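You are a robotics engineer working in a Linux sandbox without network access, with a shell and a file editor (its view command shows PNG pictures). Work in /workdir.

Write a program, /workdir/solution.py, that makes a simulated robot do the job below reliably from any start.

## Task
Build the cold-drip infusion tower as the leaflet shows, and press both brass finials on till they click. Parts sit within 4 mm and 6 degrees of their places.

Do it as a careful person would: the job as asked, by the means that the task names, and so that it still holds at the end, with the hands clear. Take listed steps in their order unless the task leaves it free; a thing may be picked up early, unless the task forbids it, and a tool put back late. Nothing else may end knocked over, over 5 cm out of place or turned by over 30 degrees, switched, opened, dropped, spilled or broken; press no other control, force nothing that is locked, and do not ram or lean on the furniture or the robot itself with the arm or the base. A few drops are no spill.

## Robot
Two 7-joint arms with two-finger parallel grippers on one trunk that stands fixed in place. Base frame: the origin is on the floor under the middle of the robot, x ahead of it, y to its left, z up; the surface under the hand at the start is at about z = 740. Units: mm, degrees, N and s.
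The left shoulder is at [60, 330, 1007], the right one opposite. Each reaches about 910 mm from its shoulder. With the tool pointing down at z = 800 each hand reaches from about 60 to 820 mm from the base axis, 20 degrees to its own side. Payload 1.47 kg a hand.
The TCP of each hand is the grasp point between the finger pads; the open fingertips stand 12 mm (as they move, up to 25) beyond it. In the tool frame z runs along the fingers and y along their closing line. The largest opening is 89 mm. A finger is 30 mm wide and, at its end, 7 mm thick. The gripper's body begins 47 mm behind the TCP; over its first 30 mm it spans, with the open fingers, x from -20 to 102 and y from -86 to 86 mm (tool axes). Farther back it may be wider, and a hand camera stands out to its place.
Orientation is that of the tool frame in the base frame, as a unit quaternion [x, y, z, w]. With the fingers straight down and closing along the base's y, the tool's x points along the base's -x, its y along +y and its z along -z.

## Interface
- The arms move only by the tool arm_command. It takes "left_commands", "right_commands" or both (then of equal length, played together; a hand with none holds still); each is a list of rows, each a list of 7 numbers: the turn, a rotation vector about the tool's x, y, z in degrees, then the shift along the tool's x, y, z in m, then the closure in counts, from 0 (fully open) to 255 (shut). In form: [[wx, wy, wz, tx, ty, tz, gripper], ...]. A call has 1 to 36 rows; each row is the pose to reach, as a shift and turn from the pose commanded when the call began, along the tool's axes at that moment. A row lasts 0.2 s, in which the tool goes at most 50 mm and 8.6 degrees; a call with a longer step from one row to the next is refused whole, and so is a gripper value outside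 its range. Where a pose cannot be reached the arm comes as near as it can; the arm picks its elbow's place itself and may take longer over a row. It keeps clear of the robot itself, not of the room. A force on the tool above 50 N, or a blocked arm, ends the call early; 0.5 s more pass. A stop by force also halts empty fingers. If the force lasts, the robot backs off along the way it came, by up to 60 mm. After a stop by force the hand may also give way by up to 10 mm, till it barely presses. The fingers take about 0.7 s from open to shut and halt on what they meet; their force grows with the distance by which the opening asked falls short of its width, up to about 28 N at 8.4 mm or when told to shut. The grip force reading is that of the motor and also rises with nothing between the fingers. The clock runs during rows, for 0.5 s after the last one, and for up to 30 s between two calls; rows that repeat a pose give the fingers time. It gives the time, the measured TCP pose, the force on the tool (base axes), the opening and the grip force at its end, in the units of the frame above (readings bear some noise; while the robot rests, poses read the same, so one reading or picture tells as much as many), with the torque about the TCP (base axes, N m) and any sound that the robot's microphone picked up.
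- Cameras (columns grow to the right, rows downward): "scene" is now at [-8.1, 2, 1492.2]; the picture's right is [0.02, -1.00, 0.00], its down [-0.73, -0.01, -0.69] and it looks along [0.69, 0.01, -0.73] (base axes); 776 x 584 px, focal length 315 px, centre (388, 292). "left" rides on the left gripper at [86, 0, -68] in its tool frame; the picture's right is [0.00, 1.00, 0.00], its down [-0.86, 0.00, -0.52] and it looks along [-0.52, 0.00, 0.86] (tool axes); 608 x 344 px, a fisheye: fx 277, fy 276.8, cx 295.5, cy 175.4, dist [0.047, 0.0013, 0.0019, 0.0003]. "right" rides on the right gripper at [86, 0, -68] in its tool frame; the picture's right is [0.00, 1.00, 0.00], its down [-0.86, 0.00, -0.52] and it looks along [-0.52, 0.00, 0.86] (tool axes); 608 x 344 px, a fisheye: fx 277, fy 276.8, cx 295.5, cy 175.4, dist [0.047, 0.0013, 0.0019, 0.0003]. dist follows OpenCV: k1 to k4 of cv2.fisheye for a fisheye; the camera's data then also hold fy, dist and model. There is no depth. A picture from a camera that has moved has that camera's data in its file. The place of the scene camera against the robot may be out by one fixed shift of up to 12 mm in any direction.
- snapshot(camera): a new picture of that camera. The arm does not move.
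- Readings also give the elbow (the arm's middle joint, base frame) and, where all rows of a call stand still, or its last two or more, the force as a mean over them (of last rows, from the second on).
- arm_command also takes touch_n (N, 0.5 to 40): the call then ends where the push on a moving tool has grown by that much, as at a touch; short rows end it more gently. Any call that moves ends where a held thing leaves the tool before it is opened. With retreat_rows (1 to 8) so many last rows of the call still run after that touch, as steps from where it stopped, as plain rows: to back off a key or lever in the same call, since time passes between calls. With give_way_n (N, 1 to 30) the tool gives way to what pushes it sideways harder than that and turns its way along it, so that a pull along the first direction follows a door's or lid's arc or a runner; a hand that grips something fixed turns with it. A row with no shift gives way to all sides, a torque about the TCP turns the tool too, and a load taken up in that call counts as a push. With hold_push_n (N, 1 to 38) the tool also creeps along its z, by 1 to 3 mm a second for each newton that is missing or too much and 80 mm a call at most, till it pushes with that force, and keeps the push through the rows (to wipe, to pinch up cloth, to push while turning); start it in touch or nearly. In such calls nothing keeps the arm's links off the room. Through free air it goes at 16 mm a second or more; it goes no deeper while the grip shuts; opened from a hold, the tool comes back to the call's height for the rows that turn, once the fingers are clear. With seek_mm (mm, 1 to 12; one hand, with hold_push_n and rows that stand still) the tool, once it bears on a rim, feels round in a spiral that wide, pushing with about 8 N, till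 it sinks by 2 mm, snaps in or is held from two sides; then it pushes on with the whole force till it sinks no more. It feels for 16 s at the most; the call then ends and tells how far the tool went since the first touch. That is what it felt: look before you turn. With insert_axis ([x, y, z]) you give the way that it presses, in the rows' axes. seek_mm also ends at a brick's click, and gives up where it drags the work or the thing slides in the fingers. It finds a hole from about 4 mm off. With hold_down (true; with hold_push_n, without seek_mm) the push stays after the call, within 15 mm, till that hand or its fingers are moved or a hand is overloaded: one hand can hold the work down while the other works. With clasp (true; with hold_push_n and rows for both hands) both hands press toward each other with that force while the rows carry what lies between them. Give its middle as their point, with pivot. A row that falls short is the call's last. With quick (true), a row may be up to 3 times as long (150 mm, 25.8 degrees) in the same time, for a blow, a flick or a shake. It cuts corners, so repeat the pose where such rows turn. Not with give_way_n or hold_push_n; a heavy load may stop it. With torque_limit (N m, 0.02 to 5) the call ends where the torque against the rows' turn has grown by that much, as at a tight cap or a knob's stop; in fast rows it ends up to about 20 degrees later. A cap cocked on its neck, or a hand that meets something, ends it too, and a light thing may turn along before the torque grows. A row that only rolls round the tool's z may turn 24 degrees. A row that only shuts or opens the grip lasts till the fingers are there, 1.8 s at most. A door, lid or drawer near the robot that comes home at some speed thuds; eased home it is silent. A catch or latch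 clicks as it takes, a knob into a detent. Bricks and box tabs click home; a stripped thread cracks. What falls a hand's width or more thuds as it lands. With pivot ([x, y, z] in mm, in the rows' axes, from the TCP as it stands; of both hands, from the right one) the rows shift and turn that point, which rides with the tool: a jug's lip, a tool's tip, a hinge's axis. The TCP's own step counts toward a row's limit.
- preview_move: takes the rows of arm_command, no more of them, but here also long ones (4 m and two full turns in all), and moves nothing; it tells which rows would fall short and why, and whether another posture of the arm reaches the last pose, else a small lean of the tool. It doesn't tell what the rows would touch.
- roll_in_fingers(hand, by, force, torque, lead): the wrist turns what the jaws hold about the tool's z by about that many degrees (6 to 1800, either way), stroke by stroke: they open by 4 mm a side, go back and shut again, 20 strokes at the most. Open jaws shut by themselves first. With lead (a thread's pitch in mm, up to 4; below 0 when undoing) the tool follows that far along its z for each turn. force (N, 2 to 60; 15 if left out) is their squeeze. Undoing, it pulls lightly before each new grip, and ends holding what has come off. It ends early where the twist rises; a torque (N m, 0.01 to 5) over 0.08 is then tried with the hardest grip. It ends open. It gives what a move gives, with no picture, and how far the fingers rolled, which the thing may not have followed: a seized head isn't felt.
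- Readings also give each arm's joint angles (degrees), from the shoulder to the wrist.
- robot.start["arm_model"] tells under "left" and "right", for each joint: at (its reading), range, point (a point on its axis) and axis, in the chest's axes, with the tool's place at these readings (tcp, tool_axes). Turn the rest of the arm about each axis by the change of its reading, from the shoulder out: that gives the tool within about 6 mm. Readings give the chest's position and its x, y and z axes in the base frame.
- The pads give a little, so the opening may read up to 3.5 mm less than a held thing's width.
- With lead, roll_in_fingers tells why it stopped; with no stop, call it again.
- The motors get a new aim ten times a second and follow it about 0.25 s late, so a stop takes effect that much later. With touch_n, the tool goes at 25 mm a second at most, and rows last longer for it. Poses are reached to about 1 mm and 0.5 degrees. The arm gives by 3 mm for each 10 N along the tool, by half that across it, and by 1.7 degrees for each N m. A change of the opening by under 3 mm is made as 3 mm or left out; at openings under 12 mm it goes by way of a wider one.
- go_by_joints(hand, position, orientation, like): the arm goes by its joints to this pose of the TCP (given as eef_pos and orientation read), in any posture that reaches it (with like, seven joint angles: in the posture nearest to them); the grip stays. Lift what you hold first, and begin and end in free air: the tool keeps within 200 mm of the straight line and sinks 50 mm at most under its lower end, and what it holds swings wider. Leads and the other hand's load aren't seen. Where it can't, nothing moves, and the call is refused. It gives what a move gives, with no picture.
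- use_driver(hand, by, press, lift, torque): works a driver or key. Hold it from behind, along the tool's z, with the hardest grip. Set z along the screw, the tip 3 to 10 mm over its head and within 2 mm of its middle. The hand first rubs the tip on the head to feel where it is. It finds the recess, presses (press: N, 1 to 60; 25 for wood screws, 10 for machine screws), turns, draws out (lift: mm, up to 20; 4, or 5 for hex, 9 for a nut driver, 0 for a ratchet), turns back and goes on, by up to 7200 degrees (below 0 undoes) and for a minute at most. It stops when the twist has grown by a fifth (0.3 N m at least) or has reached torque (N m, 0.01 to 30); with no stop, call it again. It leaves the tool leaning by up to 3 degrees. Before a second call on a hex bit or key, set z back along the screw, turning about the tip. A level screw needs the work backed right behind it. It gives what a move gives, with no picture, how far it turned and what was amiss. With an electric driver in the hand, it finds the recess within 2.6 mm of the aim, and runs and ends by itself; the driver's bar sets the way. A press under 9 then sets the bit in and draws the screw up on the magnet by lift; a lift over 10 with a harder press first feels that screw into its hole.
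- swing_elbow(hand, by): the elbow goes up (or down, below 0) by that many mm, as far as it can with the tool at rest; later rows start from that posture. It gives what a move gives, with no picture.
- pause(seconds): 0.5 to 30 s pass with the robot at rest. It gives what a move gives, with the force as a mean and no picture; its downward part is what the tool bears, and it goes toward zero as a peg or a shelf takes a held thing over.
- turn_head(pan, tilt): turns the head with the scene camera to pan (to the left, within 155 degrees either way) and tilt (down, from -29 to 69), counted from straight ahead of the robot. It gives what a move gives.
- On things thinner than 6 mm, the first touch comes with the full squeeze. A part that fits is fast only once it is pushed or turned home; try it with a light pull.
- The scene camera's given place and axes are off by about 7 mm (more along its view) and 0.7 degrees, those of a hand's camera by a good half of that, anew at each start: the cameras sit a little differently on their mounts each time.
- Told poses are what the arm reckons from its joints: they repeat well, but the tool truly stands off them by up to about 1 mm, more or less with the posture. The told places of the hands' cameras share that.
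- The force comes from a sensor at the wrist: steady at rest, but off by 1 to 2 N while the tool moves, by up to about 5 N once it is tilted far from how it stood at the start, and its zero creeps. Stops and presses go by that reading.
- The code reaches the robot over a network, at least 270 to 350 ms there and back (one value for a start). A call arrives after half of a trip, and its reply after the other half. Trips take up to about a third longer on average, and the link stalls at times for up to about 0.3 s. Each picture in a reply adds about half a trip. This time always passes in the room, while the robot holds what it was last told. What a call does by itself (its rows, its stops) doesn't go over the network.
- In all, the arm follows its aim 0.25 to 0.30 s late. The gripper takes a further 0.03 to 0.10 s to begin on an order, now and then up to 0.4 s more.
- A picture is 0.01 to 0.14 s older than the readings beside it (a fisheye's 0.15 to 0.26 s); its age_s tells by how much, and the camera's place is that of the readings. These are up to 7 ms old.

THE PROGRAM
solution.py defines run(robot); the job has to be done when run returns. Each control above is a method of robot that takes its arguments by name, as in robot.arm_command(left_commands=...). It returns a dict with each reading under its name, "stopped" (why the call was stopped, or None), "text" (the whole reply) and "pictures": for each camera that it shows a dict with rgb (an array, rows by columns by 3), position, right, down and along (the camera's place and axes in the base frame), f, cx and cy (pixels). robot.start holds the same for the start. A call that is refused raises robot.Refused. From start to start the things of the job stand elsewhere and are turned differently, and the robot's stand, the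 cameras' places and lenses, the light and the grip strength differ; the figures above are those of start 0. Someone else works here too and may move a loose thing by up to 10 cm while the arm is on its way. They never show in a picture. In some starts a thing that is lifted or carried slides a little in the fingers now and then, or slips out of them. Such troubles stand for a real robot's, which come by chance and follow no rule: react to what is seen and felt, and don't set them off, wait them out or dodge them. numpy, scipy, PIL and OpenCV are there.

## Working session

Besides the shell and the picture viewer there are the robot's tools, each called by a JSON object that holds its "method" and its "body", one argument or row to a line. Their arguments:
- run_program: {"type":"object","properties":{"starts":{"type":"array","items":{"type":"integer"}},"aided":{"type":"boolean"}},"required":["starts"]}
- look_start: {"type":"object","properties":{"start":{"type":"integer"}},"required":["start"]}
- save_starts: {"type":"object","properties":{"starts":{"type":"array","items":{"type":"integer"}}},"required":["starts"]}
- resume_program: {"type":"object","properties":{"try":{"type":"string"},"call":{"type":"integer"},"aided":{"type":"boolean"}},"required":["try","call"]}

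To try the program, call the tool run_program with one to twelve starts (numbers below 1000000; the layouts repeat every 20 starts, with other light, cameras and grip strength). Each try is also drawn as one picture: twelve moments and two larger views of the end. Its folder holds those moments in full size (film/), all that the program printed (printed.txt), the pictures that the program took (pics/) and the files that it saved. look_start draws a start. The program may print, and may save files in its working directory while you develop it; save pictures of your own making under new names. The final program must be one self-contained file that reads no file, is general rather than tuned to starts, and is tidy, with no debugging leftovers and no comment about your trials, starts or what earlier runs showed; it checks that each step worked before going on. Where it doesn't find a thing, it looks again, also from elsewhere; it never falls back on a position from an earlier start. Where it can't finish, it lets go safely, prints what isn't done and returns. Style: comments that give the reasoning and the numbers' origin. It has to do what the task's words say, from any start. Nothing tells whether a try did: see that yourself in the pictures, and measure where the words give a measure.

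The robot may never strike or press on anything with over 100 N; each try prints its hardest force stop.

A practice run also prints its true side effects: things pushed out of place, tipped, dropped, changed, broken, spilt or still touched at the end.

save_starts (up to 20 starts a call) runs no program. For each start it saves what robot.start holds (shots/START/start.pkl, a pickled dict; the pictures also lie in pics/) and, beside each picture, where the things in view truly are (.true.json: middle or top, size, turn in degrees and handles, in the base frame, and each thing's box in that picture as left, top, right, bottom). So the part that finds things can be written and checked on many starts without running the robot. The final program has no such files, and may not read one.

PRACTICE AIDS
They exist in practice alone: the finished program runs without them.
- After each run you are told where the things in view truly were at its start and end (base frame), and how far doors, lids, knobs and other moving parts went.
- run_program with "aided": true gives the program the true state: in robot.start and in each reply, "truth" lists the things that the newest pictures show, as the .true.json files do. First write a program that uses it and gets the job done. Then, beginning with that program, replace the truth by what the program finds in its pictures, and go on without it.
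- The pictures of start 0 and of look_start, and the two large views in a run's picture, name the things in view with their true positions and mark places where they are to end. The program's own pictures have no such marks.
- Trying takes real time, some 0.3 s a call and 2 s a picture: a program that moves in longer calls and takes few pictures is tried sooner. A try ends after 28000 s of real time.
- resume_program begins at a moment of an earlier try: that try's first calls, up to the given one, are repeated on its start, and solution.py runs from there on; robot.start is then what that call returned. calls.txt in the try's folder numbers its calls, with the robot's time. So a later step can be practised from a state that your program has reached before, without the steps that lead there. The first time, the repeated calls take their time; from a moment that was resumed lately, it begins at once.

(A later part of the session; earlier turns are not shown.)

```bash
                # The arm gives by 3 mm or more for 10 N, and sideways too, which would tip the tower.
                step = -drift * [1, 1, 0] - np.clip(0.3 * (48 - force), 1, 4) * Z
                arm.command([shift(step) @ arm.pose] * 3)
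                pushed += step
        finally:
            arm.line(shift(-pushed * (not arm.reading["stopped"])) @ arm.pose, step=5)
            arm.line(shift(40 * Z) @ arm.pose)
        if not seat.clicked:
            arm.doubts.append(posture)
            raise Trouble("the finial did not click")

    # ---- all of it

    def let_go(self):
        """Puts back whatever a hand holds."""
        for arm in self.arms:
            if arm.load:
                self.place(arm, self.origin)

    def build(self):
        """Works through the leaflet. After any trouble it frees its hands and surveys anew."""
        troubles, sure = 0, False
        while troubles < 12:
            dev_checkpoint(self, sure)  # dev
            try:
                if not sure:
                    self.let_go()
                    self.survey()
                    sure = True
                seat = next((seat for seat in self.scene.seats if not seat.done), None)
                if seat is None:
                    return
                if seat.part:
                    self.press(seat)
                else:
                    self.place(*self.pick(seat))
                for arm in self.arms:
                    arm.doubts.clear()
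            except Trouble as trouble:
                print(f"Trouble: {trouble}.")
                troubles, sure = troubles + 1, False

    def finish(self):
        """Leaves the hands empty and clear, and tells what isn't done."""
        for step in (self.let_go, *(lambda arm=arm: self.rest(arm) for arm in self.arms)):
            try:
                step()
            except Trouble as trouble:
                print(f"Trouble: {trouble}.")
        missing = [seat.shape.name + (" (not clicked)" if seat.part else "") for seat in self.scene.seats if not seat.done]
        print("Not done: " + ", ".join(missing) + "." if missing else "The tower is built.")


def run(robot):
    builder = Builder(robot)
    builder.build()
    builder.finish()
E
python3 - <<'E'
p='/workdir/src/d_view.py'; s=open(p).read()
s=s.replace('''    def rates(self, points, normals, frame):''','''    def agreement(self, thing):
        """The share of a thing's edges that the picture shows within a few pixels."""
        points, tangents = self.model_edges(thing, [])
        if not len(points):
            return 0.0
        return self.find_edges(apply(thing.pose, points), tangents @ thing.pose[:3, :3].T, 4)[2].mean()

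    def rates(self, points, normals, frame):''')
open(p,'w').write(s)
p='/workdir/src/z_dev.py'; s=open(p).read()
a=s.index('_run = run')
s=s[:a]+'''def dev_tip(b, arm, seat):
    return ''
import os as _os
class _P(_pk.Pickler):
    def persistent_id(s, o):
        if isinstance(o, _Log): return 'robot'
        if isinstance(o, (Shape, type)):
            for k, v in globals().items():
                if v is o and (isinstance(o, Shape) or o.__module__ == Shape.__module__): return k
class _U(_pk.Unpickler):
    def persistent_load(s, k): return s.robot if k == 'robot' else globals()[k]
def dev_checkpoint(b, sure):
    keep = [a.reading for a in b.arms]
    for a in b.arms: a.reading = None
    _P(open(f'ck_{_DEV["n"] + _DEV.get("base", 0):04d}.pkl', 'wb')).dump((b, sure))
    for a, r in zip(b.arms, keep): a.reading = r
_run = run
def run(robot):
    np.set_printoptions(precision=1, suppress=True, linewidth=200)
    log = _Log(robot); t = _tm.process_time()
    try:
        if robot.start['clock'] > 1:
            f = open('/workdir/resume.txt').read().strip(); u = _U(open(f, 'rb')); u.robot = log; b, sure = u.load()
            _DEV['base'] = int(f[-8:-4])
            for a in b.arms: a.reading = robot.start
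            if sure:
                real = b.survey
                def once(): del b.survey
                b.survey = once; ck = dev_checkpoint
                globals()['dev_checkpoint'] = lambda b, s: ck(b, s) if 'survey' not in b.__dict__ else 0
            if 'experiment' in globals(): experiment(b)
            else: b.build(); b.finish()
        else:
            _run(log)
    except Exception:
        print(_tb.format_exc())
    finally:
        st = {k: v for k, v in robot.start.items() if k != 'pictures'}
        _pk.dump((st, log.calls), open('log.pkl', 'wb'))
        print('calls', len(log.calls), 'cpu', round(_tm.process_time() - t))
'''
# dev prints go to a file, so that the tool's reply stays short
s=s.replace("_DEV = {'n': 0, 'truth': []}","""_DEV = {'n': 0, 'truth': []}
_print = print; _out = open('dev.txt', 'w', buffering=1)
def print(*a, **k):
    _print(*a, **k, file=_out)
    if str(a[0]).startswith(('Trouble', 'Not done', 'The tower', 'Traceback', 'calls')): _print(*a, **k)""")
open(p,'w').write(s)
p='/workdir/dev.py'; s=open(p).read()
s=s.replace("from geo import","dev_err=dev_text=dev_tip=dev_checkpoint=lambda *a:''; _DEV={'n':0}\nfrom geo import")
open(p,'w').write(s)
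E
cat > t9.py <<'E'
exec(open('dev.py').read())
# offline planning test on all layouts from the truth
class Fake:
    def __init__(s,n): s.start=pickle.load(open(f'shots/{n}/start.pkl','rb'))
from tools_truth import things as TH
for n in (map(int,sys.argv[1:]) if len(sys.argv)>1 else range(20)):
    b=Builder(Fake(n)); S=b.scene; TT=truth(n); S.seats[0].part=[t for t in TT if t.shape is BASE][0]; S.loose=[t for t in TT if t.shape is not BASE]; S.wall=max(494,max(t.skin[:,1].max() for t in TT)+50); t0=time.time(); out=[]
    C=[]
    for t in TH(n):
        if t['name']=='infusion tower leaflet':
            g=np.mgrid[-210:211:10,-140:141:10].reshape(2,-1).T; C.append(apply(shift(t['centre'])@turn(t['yaw']*Z),np.column_stack([g[:,0],g[:,1]*.42,g[:,1]*.95])))
    if C: S.clutter=np.vstack(C)
    for seat in S.seats[1:]:
        parts=[p for p in S.loose if p.shape is seat.shape]
        if not parts: out.append('?'); p=Thing(seat.shape)
        else:
            c,an,po,p,a=b.best_pick(seat,parts); out.append(f'{a.name[0]}{c:.0f}/{an[1]}')
            if c>300:
                t1=time.time(); d,sp=b.find_spot(seat,p); out.append(f'[spot {d:.0f} {time.time()-t1:.0f}s]')
            S.loose.remove(p)
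        p.pose=seat.pose; seat.part=p
    print(n,round(time.time()-t0),' '.join(out))
E
./mk.sh; (python3 t9.py 0 1 2 3 4 5 6 7 8 9 > /tmp/a.txt 2>&1 &  python3 t9.py 10 11 12 13 14 15 16 17 18 19 > /tmp/b.txt 2>&1; wait); cat /tmp/a.txt /tmp/b.txt
```

```text
1635 solution.py
0 16 r83/0 l37/0 l32/0 r43/0 r57/0 r100/10 l44/10 l32/0 l64/15 r113/65 l115/65 l74/20 r56/0
1 16 r86/0 l38/0 l41/0 l38/0 r58/0 r98/10 l46/10 l32/0 l49/0 l113/80 r142/-40 r54/10 l68/10
2 17 r86/0 l37/0 l31/0 r43/0 r57/0 l96/20 l37/0 l32/0 r56/15 r115/65 l130/60 r43/0 r55/0
3 18 l83/0 l38/0 l31/0 l40/0 r58/0 l100/10 l38/0 l32/0 l46/0 l114/65 r126/75 r87/30 l60/10
4 18 r82/0 l48/0 l70/20 l39/0 r64/10 l115/30 l38/0 l31/0 r51/15 l110/65 r114/65 r64/20 l58/0
5 15 r83/0 l38/0 l31/0 r33/0 r57/0 l99/10 r32/0 l31/0 r50/15 r116/90 r294/-45 r60/0 r72/0
6 13 l84/0 l53/10 l57/10 l45/0 r59/0 r97/20 l47/10 l37/0 l40/0 r111/65 r148/105 l72/20 l65/20
7 14 r85/0 l75/30 l39/10 r53/15 r63/10 r103/10 l67/30 l40/10 l71/15 l121/65 l119/-45 r64/20 r78/20
8 18 r84/0 l36/0 l32/0 l40/0 r58/0 r106/0 l35/0 l31/0 r43/0 r116/80 r144/95 r47/0 r65/10
9 17 r81/0 l38/0 l32/0 r43/0 r58/0 r105/-15 l37/0 l32/0 l54/0 r117/65 r124/65 r44/0 r56/0
SPOT 239.82441269841368 [[ -0.17   0.98   0.02]
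 [622.86 283.76 750.81]]
10 22 r84/0 l38/0 l31/0 l45/0 l58/0 r99/10 l36/0 l31/0 r87/30 l173/110 linf/30 [spot 240 9s] r42/0 l63/10
11 14 l83/0 l38/0 l61/-15 l36/0 r62/10 l99/10 l37/0 l32/0 l45/0 r113/65 l123/65 r54/10 l56/0
SPOT 284.9555771511801 [[  -0.17    0.98    0.02]
 [ 622.86 -316.24  750.81]]
12 37 r83/0 l37/0 l31/0 r45/0 r58/0 l99/10 r32/0 l31/0 r60/15 r205/115 linf/30 [spot 285 24s] r86/-15 l74/20
13 13 r84/0 l58/10 l53/10 r36/0 r63/10 r98/10 l46/10 l40/10 l55/0 r116/65 r169/85 l113/42 r74/10
14 16 r82/0 l38/0 l32/0 l36/0 r58/0 r99/10 l37/0 l31/0 l49/0 r115/65 l129/65 l42/0 r67/0
15 20 r98/0 l37/0 l39/10 r35/0 r57/0 l98/10 l36/0 l39/10 r35/0 r115/65 r113/65 r97/45 r83/0
SPOT 244.18866852767255 [[ -0.77  -0.64   0.02]
 [632.63 310.6  750.81]]
SPOT 294.28181549077345 [[  0.17  -0.98   0.02]
 [417.14 316.24 750.81]]
16 51 r103/0 l38/0 l31/0 l41/0 r57/0 l99/10 r35/0 l31/0 r56/15 linf/30 [spot 244 11s] linf/30 [spot 294 26s] r42/0 r61/0
17 17 r80/0 l78/30 l41/10 r53/15 r64/10 r100/10 l71/30 l40/10 r56/15 r113/65 l116/65 r72/10 r78/20
SPOT inf None
18 44 r84/0 l38/0 l41/10 r36/0 r57/0 l97/20 l37/0 l51/20 l55/15 r133/65 linf/30 [spot inf 30s] r41/0 r55/0
19 16 r82/0 l38/0 l41/0 l56/0 r58/0 r98/10 l38/0 l32/0 l64/0 r113/65 l141/80 r44/0 r56/0
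```

```bash
cd /workdir && ls && cat mk.sh && wc -l src/*.py; ls resume.txt 2>/dev/null
```

```text
__pycache__
dev.py
ex1.py
ex2.py
ex3.py
ex4.py
ex5.py
ex6.py
ex7.py
ex8.py
exp0.py
exp1.py
geo.py
kin0.py
lib0.py
mk.sh
moves.py
pics
prof.py
runs
shots
solution.py
src
start0
t1.py
t10.py
t11.py
t12.py
t2.py
t3.py
t4.py
t5.py
t6.py
t7.py
t8.py
t9.py
tools_truth.py
und.py
v
#!/bin/bash
# mk.sh -> dev build ; mk.sh final -> clean build
cd /workdir
if [ "$1" = final ]; then cat src/[a-y]_*.py | grep -v '# dev$' | cat -s > solution.py
else cat src/[a-z]_*.py > solution.py; fi
python3 -m py_compile solution.py && wc -l solution.py
   80 src/a_base.py
  167 src/b_arm.py
  216 src/c_shapes.py
  158 src/d_view.py
  214 src/e_find.py
  160 src/f_plan.py
  161 src/g_scene.py
  403 src/h_job.py
   76 src/z_dev.py
 1635 total
```

```bash
cd /workdir && cat src/h_job.py
```

```text
# ------------------------------------------------------------------ the job

def survey_poses(side):
    """Tool poses that look over the table from above all that stands on it.

    The first two and the last three are 80 mm apart, for stereo. They face many ways,
    which is what shows how the camera sits.
    """
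    return [tool_pose([400, 70 * side, 1090], -170 * side, -12), tool_pose([400, -10 * side, 1090], -170 * side, -12),
            tool_pose([560, 60 * side, 1080], -90 * side, 10), tool_pose([520, 120 * side, 1080], 50 * side),
            *(tool_pose([x, y * side, 1070], 0, 30) for x, y in ((560, 220), (560, 300), (480, 300)))]


def rest_posture(arm):
    """Out of the other arm's way, and clear of the tower."""
    return arm.solve(tool_pose([310, 330 * SIDE[arm.name], 1140], 0, 15)[None])[0][0]


def pick_chain(tool):
    """Tool poses to look from, to grasp at, and to lift to: out of any holder."""
    return [tool @ shift(-BACK_OFF * Z), tool, shift(45 * Z) @ tool]


def place_chain(seat, spin, grip):
    """Tool poses to look from, to enter from, to let go at, and to draw back to."""
    tool = seat.pose @ turn(spin * Z) @ inverse(grip)
    over = shift((seat.depth + 5) * Z) @ tool
    # From a little way back the part does not hide its seat from the camera.
    return [shift(18 * Z + 30 * unit(np.cross(tool[:3, 1], Z))) @ over, over, tool, tool @ shift(-BACK_OFF * Z)]


def plan_place(room, seat, grip):
    """The best cost, spin about the part's own axis, and first posture for a part held like this."""
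    spins = (0, 180) if seat.shape.flat else range(0, 360, 15)
    chains = np.array([place_chain(seat, spin, grip) for spin in spins])
    postures, costs = rate_moves(room, chains, HOLDS[seat.shape].release)
    return costs.min(), spins[costs.argmin()], postures[costs.argmin()]


def plan_pick(room, seat, part):
    """The best cost, grasp angles and first posture for bringing a part to a seat."""
    hold, angles = HOLDS[part.shape], grasp_angles(part)
    grasps = np.array([hold.grasp(part.pose, *pair) for pair in angles])
    postures, costs = rate_moves(room, np.array([pick_chain(part.pose @ grasp) for grasp in grasps]), hold.approach)
    spheres = hand_spheres(hold.approach)
    costs[(part.shape.depth(apply(grasps, spheres[:, :3])) + spheres[:, 3]).max(1) > 0] = np.inf
    placing = {}
    for k in np.flatnonzero(np.isfinite(costs)):
        yaw, tilt = angles[k]
        key = (yaw if part.shape.flat else 0, tilt)
        if key not in placing:
            # With the camera far under the hand, it sees the seat too flatly and comes near the tower.
            flat = tilt < -45 and isinstance(seat, Seat)
            placing[key] = np.inf if flat else plan_place(room, seat, inverse(grasps[k]))[0]
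        # Upright hands grip and see best.
        lean = angle((part.pose @ grasps[k])[:3, 2], -Z) + abs(tilt) + (20 if tilt < 0 else 0)
        costs[k] += placing[key] + 0.4 * lean
    return costs.min(), angles[costs.argmin()], postures[costs.argmin()]


class Builder:
    # Where to try next when a part will not go in, in mm along and across the camera's
    # sight. The chamfers catch about 2 mm, and the pictures tell least along the sight.
    NUDGES = [(0, 0), (0, 0), (2, 0), (-2, 0), (0, 2), (0, -2), (3.5, 0), (-3.5, 0)]

    def __init__(self, robot):
        self.robot, self.scene = robot, Scene()
        self.arms = [Arm(robot, name) for name in SIDE]
        self.cameras = {name: Camera() for name in SIDE}
        self.surveys = 0
        self.origin = None  # the spot from which the held part was taken

    # ---- looking and moving

    def other(self, arm):
        return self.arms[arm is self.arms[0]]

    def room(self, arm, *but, ahead=False):
        """The room as it is, or as it will be once the other arm rests."""
        other = self.other(arm)
        return Room(arm, other, rest_posture(other) if ahead else other.joints, self.scene.points(*but), self.scene.wall)

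    def look(self, arm):
        if arm.load:
            arm.load.pose = arm.pose @ arm.grip
        picture = self.robot.snapshot(camera=arm.name)["pictures"][arm.name]
        return View(picture, self.cameras[arm.name], arm.pose, arm.width)

    def travel(self, arm, joints, pose=None):
        """Goes through free air to a posture, with whatever the hand holds."""
        spheres = hand_spheres(arm.width)
        if arm.load:
            load = apply(arm.grip, arm.load.shape.skin[thin_out(arm.load.shape.skin, 10)])
            spheres = np.vstack([spheres, np.column_stack([load, np.full(len(load), 2)])])
        arm.doubts.append(joints)
        *stops, _ = self.room(arm, arm.load).route(joints, spheres)
        for stop in stops:
            arm.swing(stop)
        arm.swing(joints, pose)
        arm.doubts.pop()

    def rest(self, arm):
        if abs(arm.joints - rest_posture(arm)).max() > 5:
            self.travel(arm, rest_posture(arm))

    def sweep(self, arm):
        """Pictures of the table from this hand; each new survey takes them from other places."""
        top = self.scene.points()[:, 2].max(initial=0) if self.scene.base else 0
        aside = 45 * turn(137 * self.surveys * Z)[:3, 0] * (self.surveys > 0)
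        views = []
        self.rest(self.other(arm))
        for pose in survey_poses(SIDE[arm.name]):
            pose = shift(aside + np.clip(top - 1010, 0, 40) * Z) @ pose
            posture, reached = arm.solve(pose[None])
            if reached[0] and self.room(arm).arm_gaps(posture)[0] > 5:
                self.travel(arm, posture[0], pose)
                views.append(self.look(arm))
        learn_cast(views)
        return views

    def survey(self):
        for arm in self.arms:
            if arm.closure:
                self.rest(arm)
                arm.set_width(89)
        sweeps = [self.sweep(arm) for arm in self.arms]
        self.surveys += 1
        self.scene.update(sweeps)

    # ---- taking a part

    def best_pick(self, seat, parts):
        """The cheapest (cost, grasp angles, first posture, part, arm) for one of these parts."""
        plans = [(*plan_pick(self.room(arm, part, ahead=True), seat, part), part, arm) for part in parts for arm in self.arms]
        return min(plans, key=lambda plan: plan[0])

    def find_spot(self, seat, part):
        """A spot on the table to which the part can be brought, and from which it can go to its seat."""
        tree = cKDTree(self.scene.points(part)[:, :2])
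        places = np.mgrid[400:640:20, -300:320:20].reshape(2, -1).T
        room = tree.query(places)[0] - part.shape.size
        before, best = part.pose, (np.inf, None)
        for _ in range(4):
            place = places[room.argmax()]
            room[norm(places - place) < 100] = 0
            for pose in part.shape.resting_poses()[bool(part.shape.racked)::3]:
                spot = Spot(part.shape, shift([*place, 0]) @ pose)
                part.pose = spot.pose
                cost = self.best_pick(seat, [part])[0]
                part.pose = before
                if cost < best[0]:
                    best = min(best, (cost + self.best_pick(spot, [part])[0], spot), key=lambda pair: pair[0])
            if best[0] < 350:
                break
        print("SPOT", best[0], best[1] and best[1].pose[:3, 2:].T)  # dev
        return best

    def pick(self, seat):
        """Picks up a part for the seat; returns where it is to go, which may be a spot on the way."""
        for _ in range(4):
            parts = [part for part in self.scene.loose if part.shape is seat.shape and part.pose is not None]
            if not parts:
                raise Trouble(f"no {seat.shape.name} is to be seen")
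            goal, (cost, angles, posture, part, arm) = seat, self.best_pick(seat, parts)
            # Beyond this cost the fingers would pass within a millimetre or two of something.
            for loose in parts if cost > 300 else ():
                detour, spot = self.find_spot(seat, loose)
                if detour < cost:
                    goal, (cost, angles, posture, part, arm) = spot, self.best_pick(spot, [loose])
                    break
            print("PICK", part.shape.name, arm.name, np.round(cost), np.round(angles), posture.round(), "call", _DEV["n"])  # dev
            if not np.isfinite(cost):
                raise Trouble(f"no grasp brings the {seat.shape.name} to its place")
            hold, before = HOLDS[part.shape], Thing(part.shape, part.pose)
            tool = part.pose @ hold.grasp(part.pose, *angles)
            self.rest(self.other(arm))
            arm.set_width(hold.approach)
            self.travel(arm, posture, pick_chain(tool)[0])
            share = locate(part, self.look(arm), self.scene.things(part))
            print("   look", round(share, 2), "moved", part.centre - before.centre, part.astray, dev_err(part))  # dev
            if share < 0.8 * plain(part):
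                self.scene.phantoms.append(before)
                raise Trouble(f"the {part.shape.name} is not where it was seen")
            spin, move = difference(tool, part.pose @ hold.grasp(part.pose, *angles))
            if norm(move) < 6 and norm(spin) < 10 and self.grasp(arm, part, angles):
                return arm, goal
        raise Trouble(f"the {seat.shape.name} does not stay where it is seen")

    def grasp(self, arm, part, angles):
        """Goes in from where the hand has looked, and lifts the part; False if it has been moved."""
        hold, start = HOLDS[part.shape], arm.pose
        arm.doubts.append(arm.joints)
        touched = arm.line(part.pose @ hold.grasp(part.pose, *angles), step=5, touch_n=5)
        seen = Thing(part.shape, part.pose)
        spread = np.minimum(resting_spread(part), [2, 2, 2, 1.5, 1.5, 1.5])
        share = fit(seen, [self.look(arm)], spread, self.scene.things(part), reach=6)
        print("   near", round(share, 2), "moved", seen.centre - part.centre, dev_err(seen), touched)  # dev
        if touched or share < 0.7 * plain(part):
            arm.line(start)
            if touched:
                raise Trouble(f"something is in the way of the {part.shape.name}")
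            return False
        part.pose = seen.pose
        tool = part.pose @ hold.grasp(part.pose, *angles)
        if norm(tool[:3, 3] - arm.pose[:3, 3]) > 2:
            arm.line(tool, step=2, touch_n=5)
        arm.set_width(0)
        print("   grip", arm.width, np.concatenate(difference(tool, arm.pose)))  # dev
        if abs(arm.width - hold.width) > 4:
            arm.set_width(hold.approach)
            arm.line(start)
            raise Trouble(f"the fingers did not close on the {part.shape.name}")
        arm.doubts.pop()
        # The jaws centre the part between them and square it to their pads.
        grip = inverse(arm.pose) @ part.pose
        pivot = apply(grip, hold.height * Z)[0]
        square = turn(np.degrees(np.cross(grip[:3, 2], grip[:3, 2] * [1, 0, 1])))
        arm.load, arm.grip = part, shift(pivot * [1, 0, 1]) @ square @ shift(-pivot) @ grip
        self.origin = Spot(part.shape, part.pose)
        arm.line(pick_chain(arm.pose)[2], step=10)
        return True

    # ---- setting it down

    def measure_load(self, arm):
        """Finds how the part sits in the fingers: it can slide along the pads and swing between them."""
        view, part = self.look(arm), arm.load
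        frame = arm.pose @ shift(apply(arm.grip, HOLDS[part.shape].height * Z)[0] * [1, 0, 1])
        spread = [0.3, 2, 1 if part.shape.flat else 0.3, 1.2, 0.3, 1.2]
        before = dev_err(part)  # dev
        slid = [Thing(part.shape, frame @ twist([0, swing, 0, x, 0, z]) @ inverse(frame) @ part.pose)
                for swing in range(-24, 25, 6) for x in (-6, 0, 6) for z in range(-8, 21, 4)]
        slid = sorted(slid, key=lambda thing: -view.agreement(thing))[:4]
        share = fit(part, [view], spread, frame=frame, reach=5)
        for rival in slid:
            # A slide is believed only if it explains the picture clearly better.
            value = fit(rival, [view], 2 * np.array(spread), frame=frame, reach=5) - 0.08
            if value > share:
                share, part.pose = value, rival.pose
        print("   held", round(share, 2), np.concatenate(difference(frame, part.pose @ inverse(arm.grip) @ inverse(view.tool) @ frame)), "before", before, "after", dev_err(part))  # dev
        arm.grip = inverse(arm.pose) @ part.pose
        return view

    def hover(self, arm, seat):
        """Brings the part near its seat and measures both; returns the spin with which it goes in."""
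        for _ in range(4):
            cost, spin, posture = plan_place(self.room(arm, arm.load), seat, arm.grip)
            print("PLACE", np.round(cost), spin, posture.round(), "call", _DEV["n"])  # dev
            if not np.isfinite(cost):
                break
            self.travel(arm, posture, place_chain(seat, spin, arm.grip)[0])
            view = self.measure_load(arm)
            if seat.on:
                self.scene.measure_seat(seat, view)
            turned, move = difference(arm.pose, place_chain(seat, spin, arm.grip)[0])
            if norm(turned) < 5 and norm(move) < 12:
                return spin
        raise Trouble(f"the {seat.shape.name} can't be brought to its place as it is held")

    def lower(self, arm, seat):
        """Lowers the part by feel till it rests on its seat, trying round about if it is caught."""
        for nudge in self.NUDGES:
            spin = self.hover(arm, seat)
            _, over, seated, _ = place_chain(seat, spin, arm.grip)
            sight = unit(np.cross(Z, seated[:3, 1]))
            nudged = shift(nudge[0] * sight + nudge[1] * seated[:3, 1])
            arm.line(nudged @ over, step=10)
            print("   over", nudge, (arm.pose @ arm.grip - nudged @ over @ arm.grip)[:3, 3], dev_tip(self, arm, seat))  # dev
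            # Slowly where it enters and where it lands, since a stop takes a quarter second.
            heights = [seat.depth + 5]
            while heights[-1] > -5:
                slow = not 6 < heights[-1] < seat.depth - 3
                heights.append(heights[-1] - (1.3 if slow else min(4.5, heights[-1] - 5)))
            touched = arm.command([shift(height * Z) @ nudged @ seated for height in heights[1:]], touch_n=5)
            short = arm.pose[2, 3] - seated[2, 3]
            print("   down", round(short, 1), touched, arm.read("force"), arm.width, dev_text(arm))  # dev
            if short > 3 or not touched:
                # It may have slid in the fingers and be home all the same.
                self.measure_load(arm)
                short = arm.load.pose[2, 3] - seat.pose[2, 3]
                print("   short", round(short, 1))  # dev
            if short < 3 and angle((arm.pose @ arm.grip)[:3, 2], seat.pose[:3, 2]) < 5:
                return
            arm.line(shift((over[2, 3] - arm.pose[2, 3] + 15) * Z) @ arm.pose, step=5)
        arm.doubts.append(arm.joints)
        raise Trouble(f"the {seat.shape.name} does not go into its place")

    def place(self, arm, seat):
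        part = arm.load
        self.lower(arm, seat)
        part.pose, part.astray, arm.load = seat.pose, False, None
        if seat.on:
            self.scene.loose.remove(part)
            seat.part = part
        arm.set_width(HOLDS[part.shape].release)
        arm.line(arm.pose @ shift(-BACK_OFF * Z))
        if seat.on:
            seen, share = self.scene.check_seat(seat, [self.look(arm)])
            print("   set", round(share, 2), np.concatenate(difference(seat.pose, seen.pose)), dev_err(seen))  # dev
            # The task's own limits, 4 mm and 6 degrees.
            if share < 0.6 * plain(part) or norm(seen.centre - part.centre) > 4 or seen.lean > 6:
                raise Trouble(f"the {part.shape.name} does not seem to sit in its place")

    def press(self, seat):
        """Presses a finial down with the shut fingertips until it clicks."""
        finial = seat.part

        def tool(yaw, tilt):
            # A hand that has to lean to reach so far presses with the lower edge of its tips.
            return tool_pose(finial.top, yaw, tilt) @ shift([15 * (tilt > 0), 0, -fingertip(0)])

        angles = np.array(list(itertools.product(range(0, 360, 15), range(0, 61, 15))))
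        chains = np.array([[shift(40 * Z) @ tool(*pair), tool(*pair)] for pair in angles])
        plans = []
        for arm in self.arms:
            postures, costs = rate_moves(self.room(arm, finial, ahead=True), chains, 0)
            k = np.argmin(costs + angles[:, 1])
            plans.append((costs[k] + angles[k, 1], angles[k], postures[k], arm))
        cost, pair, posture, arm = min(plans, key=lambda plan: plan[0])
        print("PRESS", arm.name, np.round(cost), pair, posture.round(), "call", _DEV["n"])  # dev
        if not np.isfinite(cost):
            raise Trouble("no hand reaches the top of the finial")
        self.rest(self.other(arm))
        self.travel(arm, posture, shift(40 * Z) @ tool(*pair))
        view = self.look(arm)
        self.scene.measure_seat(seat, view)
        finial.pose = seat.pose
        share = fit(finial, [view], [0, 0, 0, 1, 1, 0.5], self.scene.things(finial), reach=4)
        print("   finial", round(share, 2), dev_err(finial))  # dev
        if share < 0.6 * plain(finial):
            raise Trouble("the finial is not on its pin")
        arm.set_width(0)
        arm.line(shift(6 * Z) @ tool(*pair), step=10)
        idle = arm.read("force")[2]
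        arm.line(shift(-6 * Z) @ tool(*pair), step=1, touch_n=3)
        start, pushed = arm.pose, np.zeros(3)
        try:
            for _ in range(25):
                force, drift = arm.read("force")[2] - idle, (arm.pose - start)[:3, 3]
                print("   push", round(force, 1), drift, dev_text(arm))  # dev
                seat.clicked = any(sound in arm.reading["text"] for sound in ("snap", "click"))
                # Push fits take 45 N at most; the finial has only 2 mm to go.
                if seat.clicked or force > 45 or norm(drift) > 6:
                    break
                # The arm gives by 3 mm or more for 10 N, and sideways too, which would tip the tower.
                step = -drift * [1, 1, 0] - np.clip(0.3 * (48 - force), 1, 4) * Z
                arm.command([shift(step) @ arm.pose] * 3)
                pushed += step
        finally:
            arm.line(shift(-pushed * (not arm.reading["stopped"])) @ arm.pose, step=5)
            arm.line(shift(40 * Z) @ arm.pose)
        if not seat.clicked:
            arm.doubts.append(posture)
            raise Trouble("the finial did not click")

    # ---- all of it

    def let_go(self):
        """Puts back whatever a hand holds."""
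        for arm in self.arms:
            if arm.load:
                self.place(arm, self.origin)

    def build(self):
        """Works through the leaflet. After any trouble it frees its hands and surveys anew."""
        troubles, sure = 0, False
        while troubles < 12:
            dev_checkpoint(self, sure)  # dev
            try:
                if not sure:
                    self.let_go()
                    self.survey()
                    sure = True
                seat = next((seat for seat in self.scene.seats if not seat.done), None)
                if seat is None:
                    return
                if seat.part:
                    self.press(seat)
                else:
                    self.place(*self.pick(seat))
                for arm in self.arms:
                    arm.doubts.clear()
            except Trouble as trouble:
                print(f"Trouble: {trouble}.")
                troubles, sure = troubles + 1, False

    def finish(self):
        """Leaves the hands empty and clear, and tells what isn't done."""
        for step in (self.let_go, *(lambda arm=arm: self.rest(arm) for arm in self.arms)):
            try:
                step()
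            except Trouble as trouble:
                print(f"Trouble: {trouble}.")
        missing = [seat.shape.name + (" (not clicked)" if seat.part else "") for seat in self.scene.seats if not seat.done]
        print("Not done: " + ", ".join(missing) + "." if missing else "The tower is built.")


def run(robot):
    builder = Builder(robot)
    builder.build()
    builder.finish()
```

```bash
cd /workdir && cat src/g_scene.py src/z_dev.py
```

```text
# ------------------------------------------------------------------ the tower and the table

class Seat:
    """Where one part belongs: on these seats' parts, `along` from their middle.

    `height` is that of its foot above the table, and `entry` the height at which
    it first meets the tower on its way down.
    """

    def __init__(self, shape, height=0.0, entry=0.0, on=(), along=0.0):
        self.shape, self.height, self.depth, self.on, self.along = shape, height, entry - height, on, along
        self.part, self.clicked = None, False

    @property
    def pose(self):
        """It goes where the tops of the parts under it truly are: the posts have some play."""
        tops = np.array([seat.part.top for seat in self.on])
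        line = tops[0] - tops[1] if len(tops) == 2 else self.on[0].part.pose[:3, 0]
        return (shift([*tops[:, :2].mean(0), TABLE + self.height])
                @ turn(np.degrees(np.arctan2(line[1], line[0])) * Z) @ shift(self.along * X))

    @property
    def done(self):
        return self.part is not None and (self.clicked or self.shape is not FINIAL)


class Spot:
    """A place off the tower to set a part down; it may be a holder, at most 20 mm deep."""

    depth, on = 20.0, ()

    def __init__(self, shape, pose):
        self.shape, self.pose = shape, pose


def leaflet():
    """The leaflet's eleven steps. A finial rests 2 mm above the shelf until it is pressed."""
    ends = (POST_PITCH, -POST_PITCH)
    base = Seat(BASE)
    flask = Seat(FLASK, 17, 26, [base])
    long_posts = [Seat(LONG_POST, 10, 26, [base], end) for end in ends]
    lower = Seat(SHELF, 148, 175, long_posts)
    chamber = Seat(CHAMBER, 88, 160, [lower])
    strainer = Seat(FILTER, 106, 184, [chamber])
    short_posts = [Seat(SHORT_POST, 160, 175, [lower], end) for end in ends]
    upper = Seat(SHELF, 232, 255, short_posts)
    finials = [Seat(FINIAL, 246, 255, [upper], end) for end in ends]
    reservoir = Seat(RESERVOIR, 196.7, 244, [upper])
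    lid = Seat(LID, 279, 286, [reservoir])
    return [base, flask, *long_posts, lower, chamber, strainer, *short_posts, upper, *finials, reservoir, lid]


class Scene:
    """What is believed to be where: the tower, the loose parts, and all else."""

    def __init__(self):
        self.seats, self.loose = leaflet(), []
        self.clutter, self.wall = np.empty((0, 3)), np.inf
        self.phantoms = []  # matches from afar that proved false from close by

    @property
    def base(self):
        return self.seats[0].part

    def tower(self):
        return [seat.part for seat in self.seats if seat.part]

    def things(self, *but):
        return [thing for thing in self.tower() + self.loose if thing.pose is not None and thing not in but]

    def points(self, *but):
        return np.vstack([self.clutter, *(thing.skin for thing in self.things(*but))])

    def move_tower(self, pose):
        """Puts the base at this pose; all that stands on it goes along."""
        move = pose @ inverse(self.base.pose)
        for thing in self.tower():
            thing.pose = move @ thing.pose

    def find_base(self, sweeps):
        """Finds the base. While it is bare, it serves to calibrate each camera."""
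        views = sum(sweeps, [])
        found = search(BASE, Volume(views), [], 3)
        if not found or found[0][0] < 0.2:
            raise Trouble("the tower's base is not to be seen")
        base = found[0][1]
        if self.base:
            # Its two ends are alike, so the nearer heading is kept.
            base.pose = base.pose @ turn(180 * Z * (base.pose[:3, 0] @ self.base.pose[:3, 0] < 0))
            self.move_tower(base.pose)
            self.follow_base(views)
        else:
            for own in sweeps:
                fit(base, own, [0, 0, 5, 10, 10, 0], reach=6, calibrate=True)
            self.seats[0].part = base

    def follow_base(self, views):
        """The base is not fixed to the table, and may be nudged."""
        base = Thing(BASE, self.base.pose)
        share = fit(base, views, [0, 0, 1, 1.5, 1.5, 0], self.things(self.base), reach=3)
        print("   base", round(share, 2), dev_err(base))  # dev
        if share > 0.5:
            self.move_tower(base.pose)

    def measure_seat(self, seat, view):
        """Measures the parts that carry a seat."""
        self.follow_base([view])
        for under in seat.on:
            part = Thing(under.shape, under.part.pose)
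            spread = [0, 0, 1, 1.5, 1.5, 0] if part.shape.flat else [0.5, 0.5, 0, 1, 1, 0]
            share = fit(part, [view], spread, self.things(under.part), frame=shift(part.pose[:3, 3]), reach=4)
            print("   on", part.shape.name, round(share, 2), dev_err(part))  # dev
            if share < 0.7 * plain(part):
                raise Trouble(f"the {part.shape.name} does not show where it stood")
            under.part.pose = part.pose

    def check_seat(self, seat, views):
        """Measures a part on the tower; returns it as seen, and the share of its edges found."""
        part = Thing(seat.shape, seat.pose, astray=True)
        return part, fit(part, views, [2, 2, 2, 1.5, 1.5, 1.5], self.things(seat.part), reach=4)

    def check_tower(self, views):
        """Strikes off the parts that have left the tower, and those that they carried."""
        for seat in self.seats[1:]:
            if seat.part and not all(under.part for under in seat.on):
                seat.part = None
            elif seat.part:
                part, share = self.check_seat(seat, views)
                print("   tower", seat.shape.name, round(share, 2), dev_err(part))  # dev
                # Deep in the tower, the flask and the filter show too little to be judged.
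                if share < 0.5 * plain(part) and seat.shape not in (FLASK, FILTER):
                    seat.part = None
            seat.clicked &= seat.part is not None

    def find_parts(self, views):
        """Finds a loose part for each empty seat. The plainest come first, and rule out false matches."""
        def doubted(belief, thing):
            return belief / 2 ** sum(thing.shape is ghost.shape and thing.overlaps(ghost) for ghost in self.phantoms)

        volume, self.loose = Volume(views), []
        for shape in (SHELF, LONG_POST, SHORT_POST, LID, FINIAL, FILTER, CHAMBER, RESERVOIR, FLASK):
            found, searches = [], [False, True]
            for _ in range(sum(seat.shape is shape and not seat.part for seat in self.seats)):
                found = [pair for pair in found if not any(map(pair[1].overlaps, self.things()))]
                # The odd poses are tried only where no plain one matches well.
                while searches and max((belief for belief, _ in found), default=0) < (0.15 if shape.glassy else 0.27):
                    found += [(doubted(*pair), pair[1]) for pair in search(shape, volume, self.things(), 16, searches.pop(0))]
                self.loose += [thing for _, thing in sorted(found, key=lambda pair: -pair[0])[:1]]
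                print("  survey", shape.name, [round(float(b), 2) for b in sorted([b for b, _ in found])[::-1][:3]], searches, dev_err(self.loose[-1]))  # dev

    def update(self, sweeps):
        """Brings all up to date from each hand's sweep of pictures over the table."""
        views = sum(sweeps, [])
        self.loose = []
        self.find_base(sweeps)
        self.check_tower(views)
        self.find_parts(views)
        pairs = [(a, b) for sweep in sweeps for a, b in itertools.pairwise(sweep) if norm(a.eye - b.eye) < 90]
        self.clutter = find_clutter(pairs, views, self.things())
        self.wall = find_wall([view for view in views if view.eye[1] > 200]) - 4


# ---- development harness (not part of the final file)
import pickle as _pk, traceback as _tb, time as _tm
class _Log:
    def __init__(s, robot):
        s._r = robot; s.start = robot.start; s.Refused = robot.Refused; s.calls = []; s.truth = {}
    def __getattr__(s, name):
        def call(**kw):
            try:
                out = getattr(s._r, name)(**kw)
            except s._r.Refused as e:
                s.calls.append((name, kw, 'REFUSED ' + str(e))); print('  [refused]', name, e); raise
            o = dict(out); o['pictures'] = {c: {k: v for k, v in p.items() if k != 'rgb'} for c, p in out.get('pictures', {}).items()}
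            s.calls.append((name, kw, o)); _DEV['n'] = len(s.calls)
            for t in out.get('truth') or []: _DEV['truth'].append(dict(t, n=len(s.calls)))
            return out
        return call
_DEV = {'n': 0, 'truth': []}
_print = print; _out = open('dev.txt', 'w', buffering=1)
def print(*a, **k):
    _print(*a, **k, file=_out)
    if str(a[0]).startswith(('Trouble', 'Not done', 'The tower', 'Traceback', 'calls')): _print(*a, **k)
_NAMES = {'base': 'tower base', 'finial': 'brass finial'}
def dev_err(th):
    """estimate minus truth (newest picture that shows such a thing near)"""
    if th.pose is None: return 'LOST'
    c = [t for t in _DEV['truth'] if t['name'] == _NAMES.get(th.shape.name, th.shape.name)]
    if not c: return ''
    near = [t for t in c if norm(th.centre - t['centre']) < 30]
    t = max(near, key=lambda t: t['n']) if near else min(c, key=lambda t: norm(th.centre - t['centre']))
    s = f"err{(th.centre - t['centre']).round(1)} lean {th.lean:.1f}/{t['tilt']}"
    if th.shape.flat: s += f" dyaw {(np.degrees(np.arctan2(th.pose[1, 0], th.pose[0, 0])) - t['yaw'] + 90) % 180 - 90:.1f}"
    return s + ('' if t['n'] >= _DEV['n'] - 1 else ' (old)')
def dev_text(arm):
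    return [l for l in arm.reading['text'].split('\n') if not l.startswith(('left_', 'right_', 'chest', 'head', 'clock', 'stops so', 'left joints', 'right joints')) and 'changed by as much' not in l]
def dev_tip(b, arm, seat):
    return ''
import os as _os
class _P(_pk.Pickler):
    def persistent_id(s, o):
        if isinstance(o, _Log): return 'robot'
        if isinstance(o, (Shape, type)):
            for k, v in globals().items():
                if v is o and (isinstance(o, Shape) or o.__module__ == Shape.__module__): return k
class _U(_pk.Unpickler):
    def persistent_load(s, k): return s.robot if k == 'robot' else globals()[k]
def dev_checkpoint(b, sure):
    keep = [a.reading for a in b.arms]
    for a in b.arms: a.reading = None
    _P(open(f'ck_{_DEV["n"] + _DEV.get("base", 0):04d}.pkl', 'wb')).dump((b, sure))
    for a, r in zip(b.arms, keep): a.reading = r
_run = run
def run(robot):
    np.set_printoptions(precision=1, suppress=True, linewidth=200)
    log = _Log(robot); t = _tm.process_time()
    try:
        if robot.start['clock'] > 1:
            f = open('/workdir/resume.txt').read().strip(); u = _U(open(f, 'rb')); u.robot = log; b, sure = u.load()
            _DEV['base'] = int(f[-8:-4])
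            for a in b.arms: a.reading = robot.start
            if sure:
                real = b.survey
                def once(): del b.survey
                b.survey = once; ck = dev_checkpoint
                globals()['dev_checkpoint'] = lambda b, s: ck(b, s) if 'survey' not in b.__dict__ else 0
            if 'experiment' in globals(): experiment(b)
            else: b.build(); b.finish()
        else:
            _run(log)
    except Exception:
        print(_tb.format_exc())
    finally:
        st = {k: v for k, v in robot.start.items() if k != 'pictures'}
        _pk.dump((st, log.calls), open('log.pkl', 'wb'))
        print('calls', len(log.calls), 'cpu', round(_tm.process_time() - t))
```

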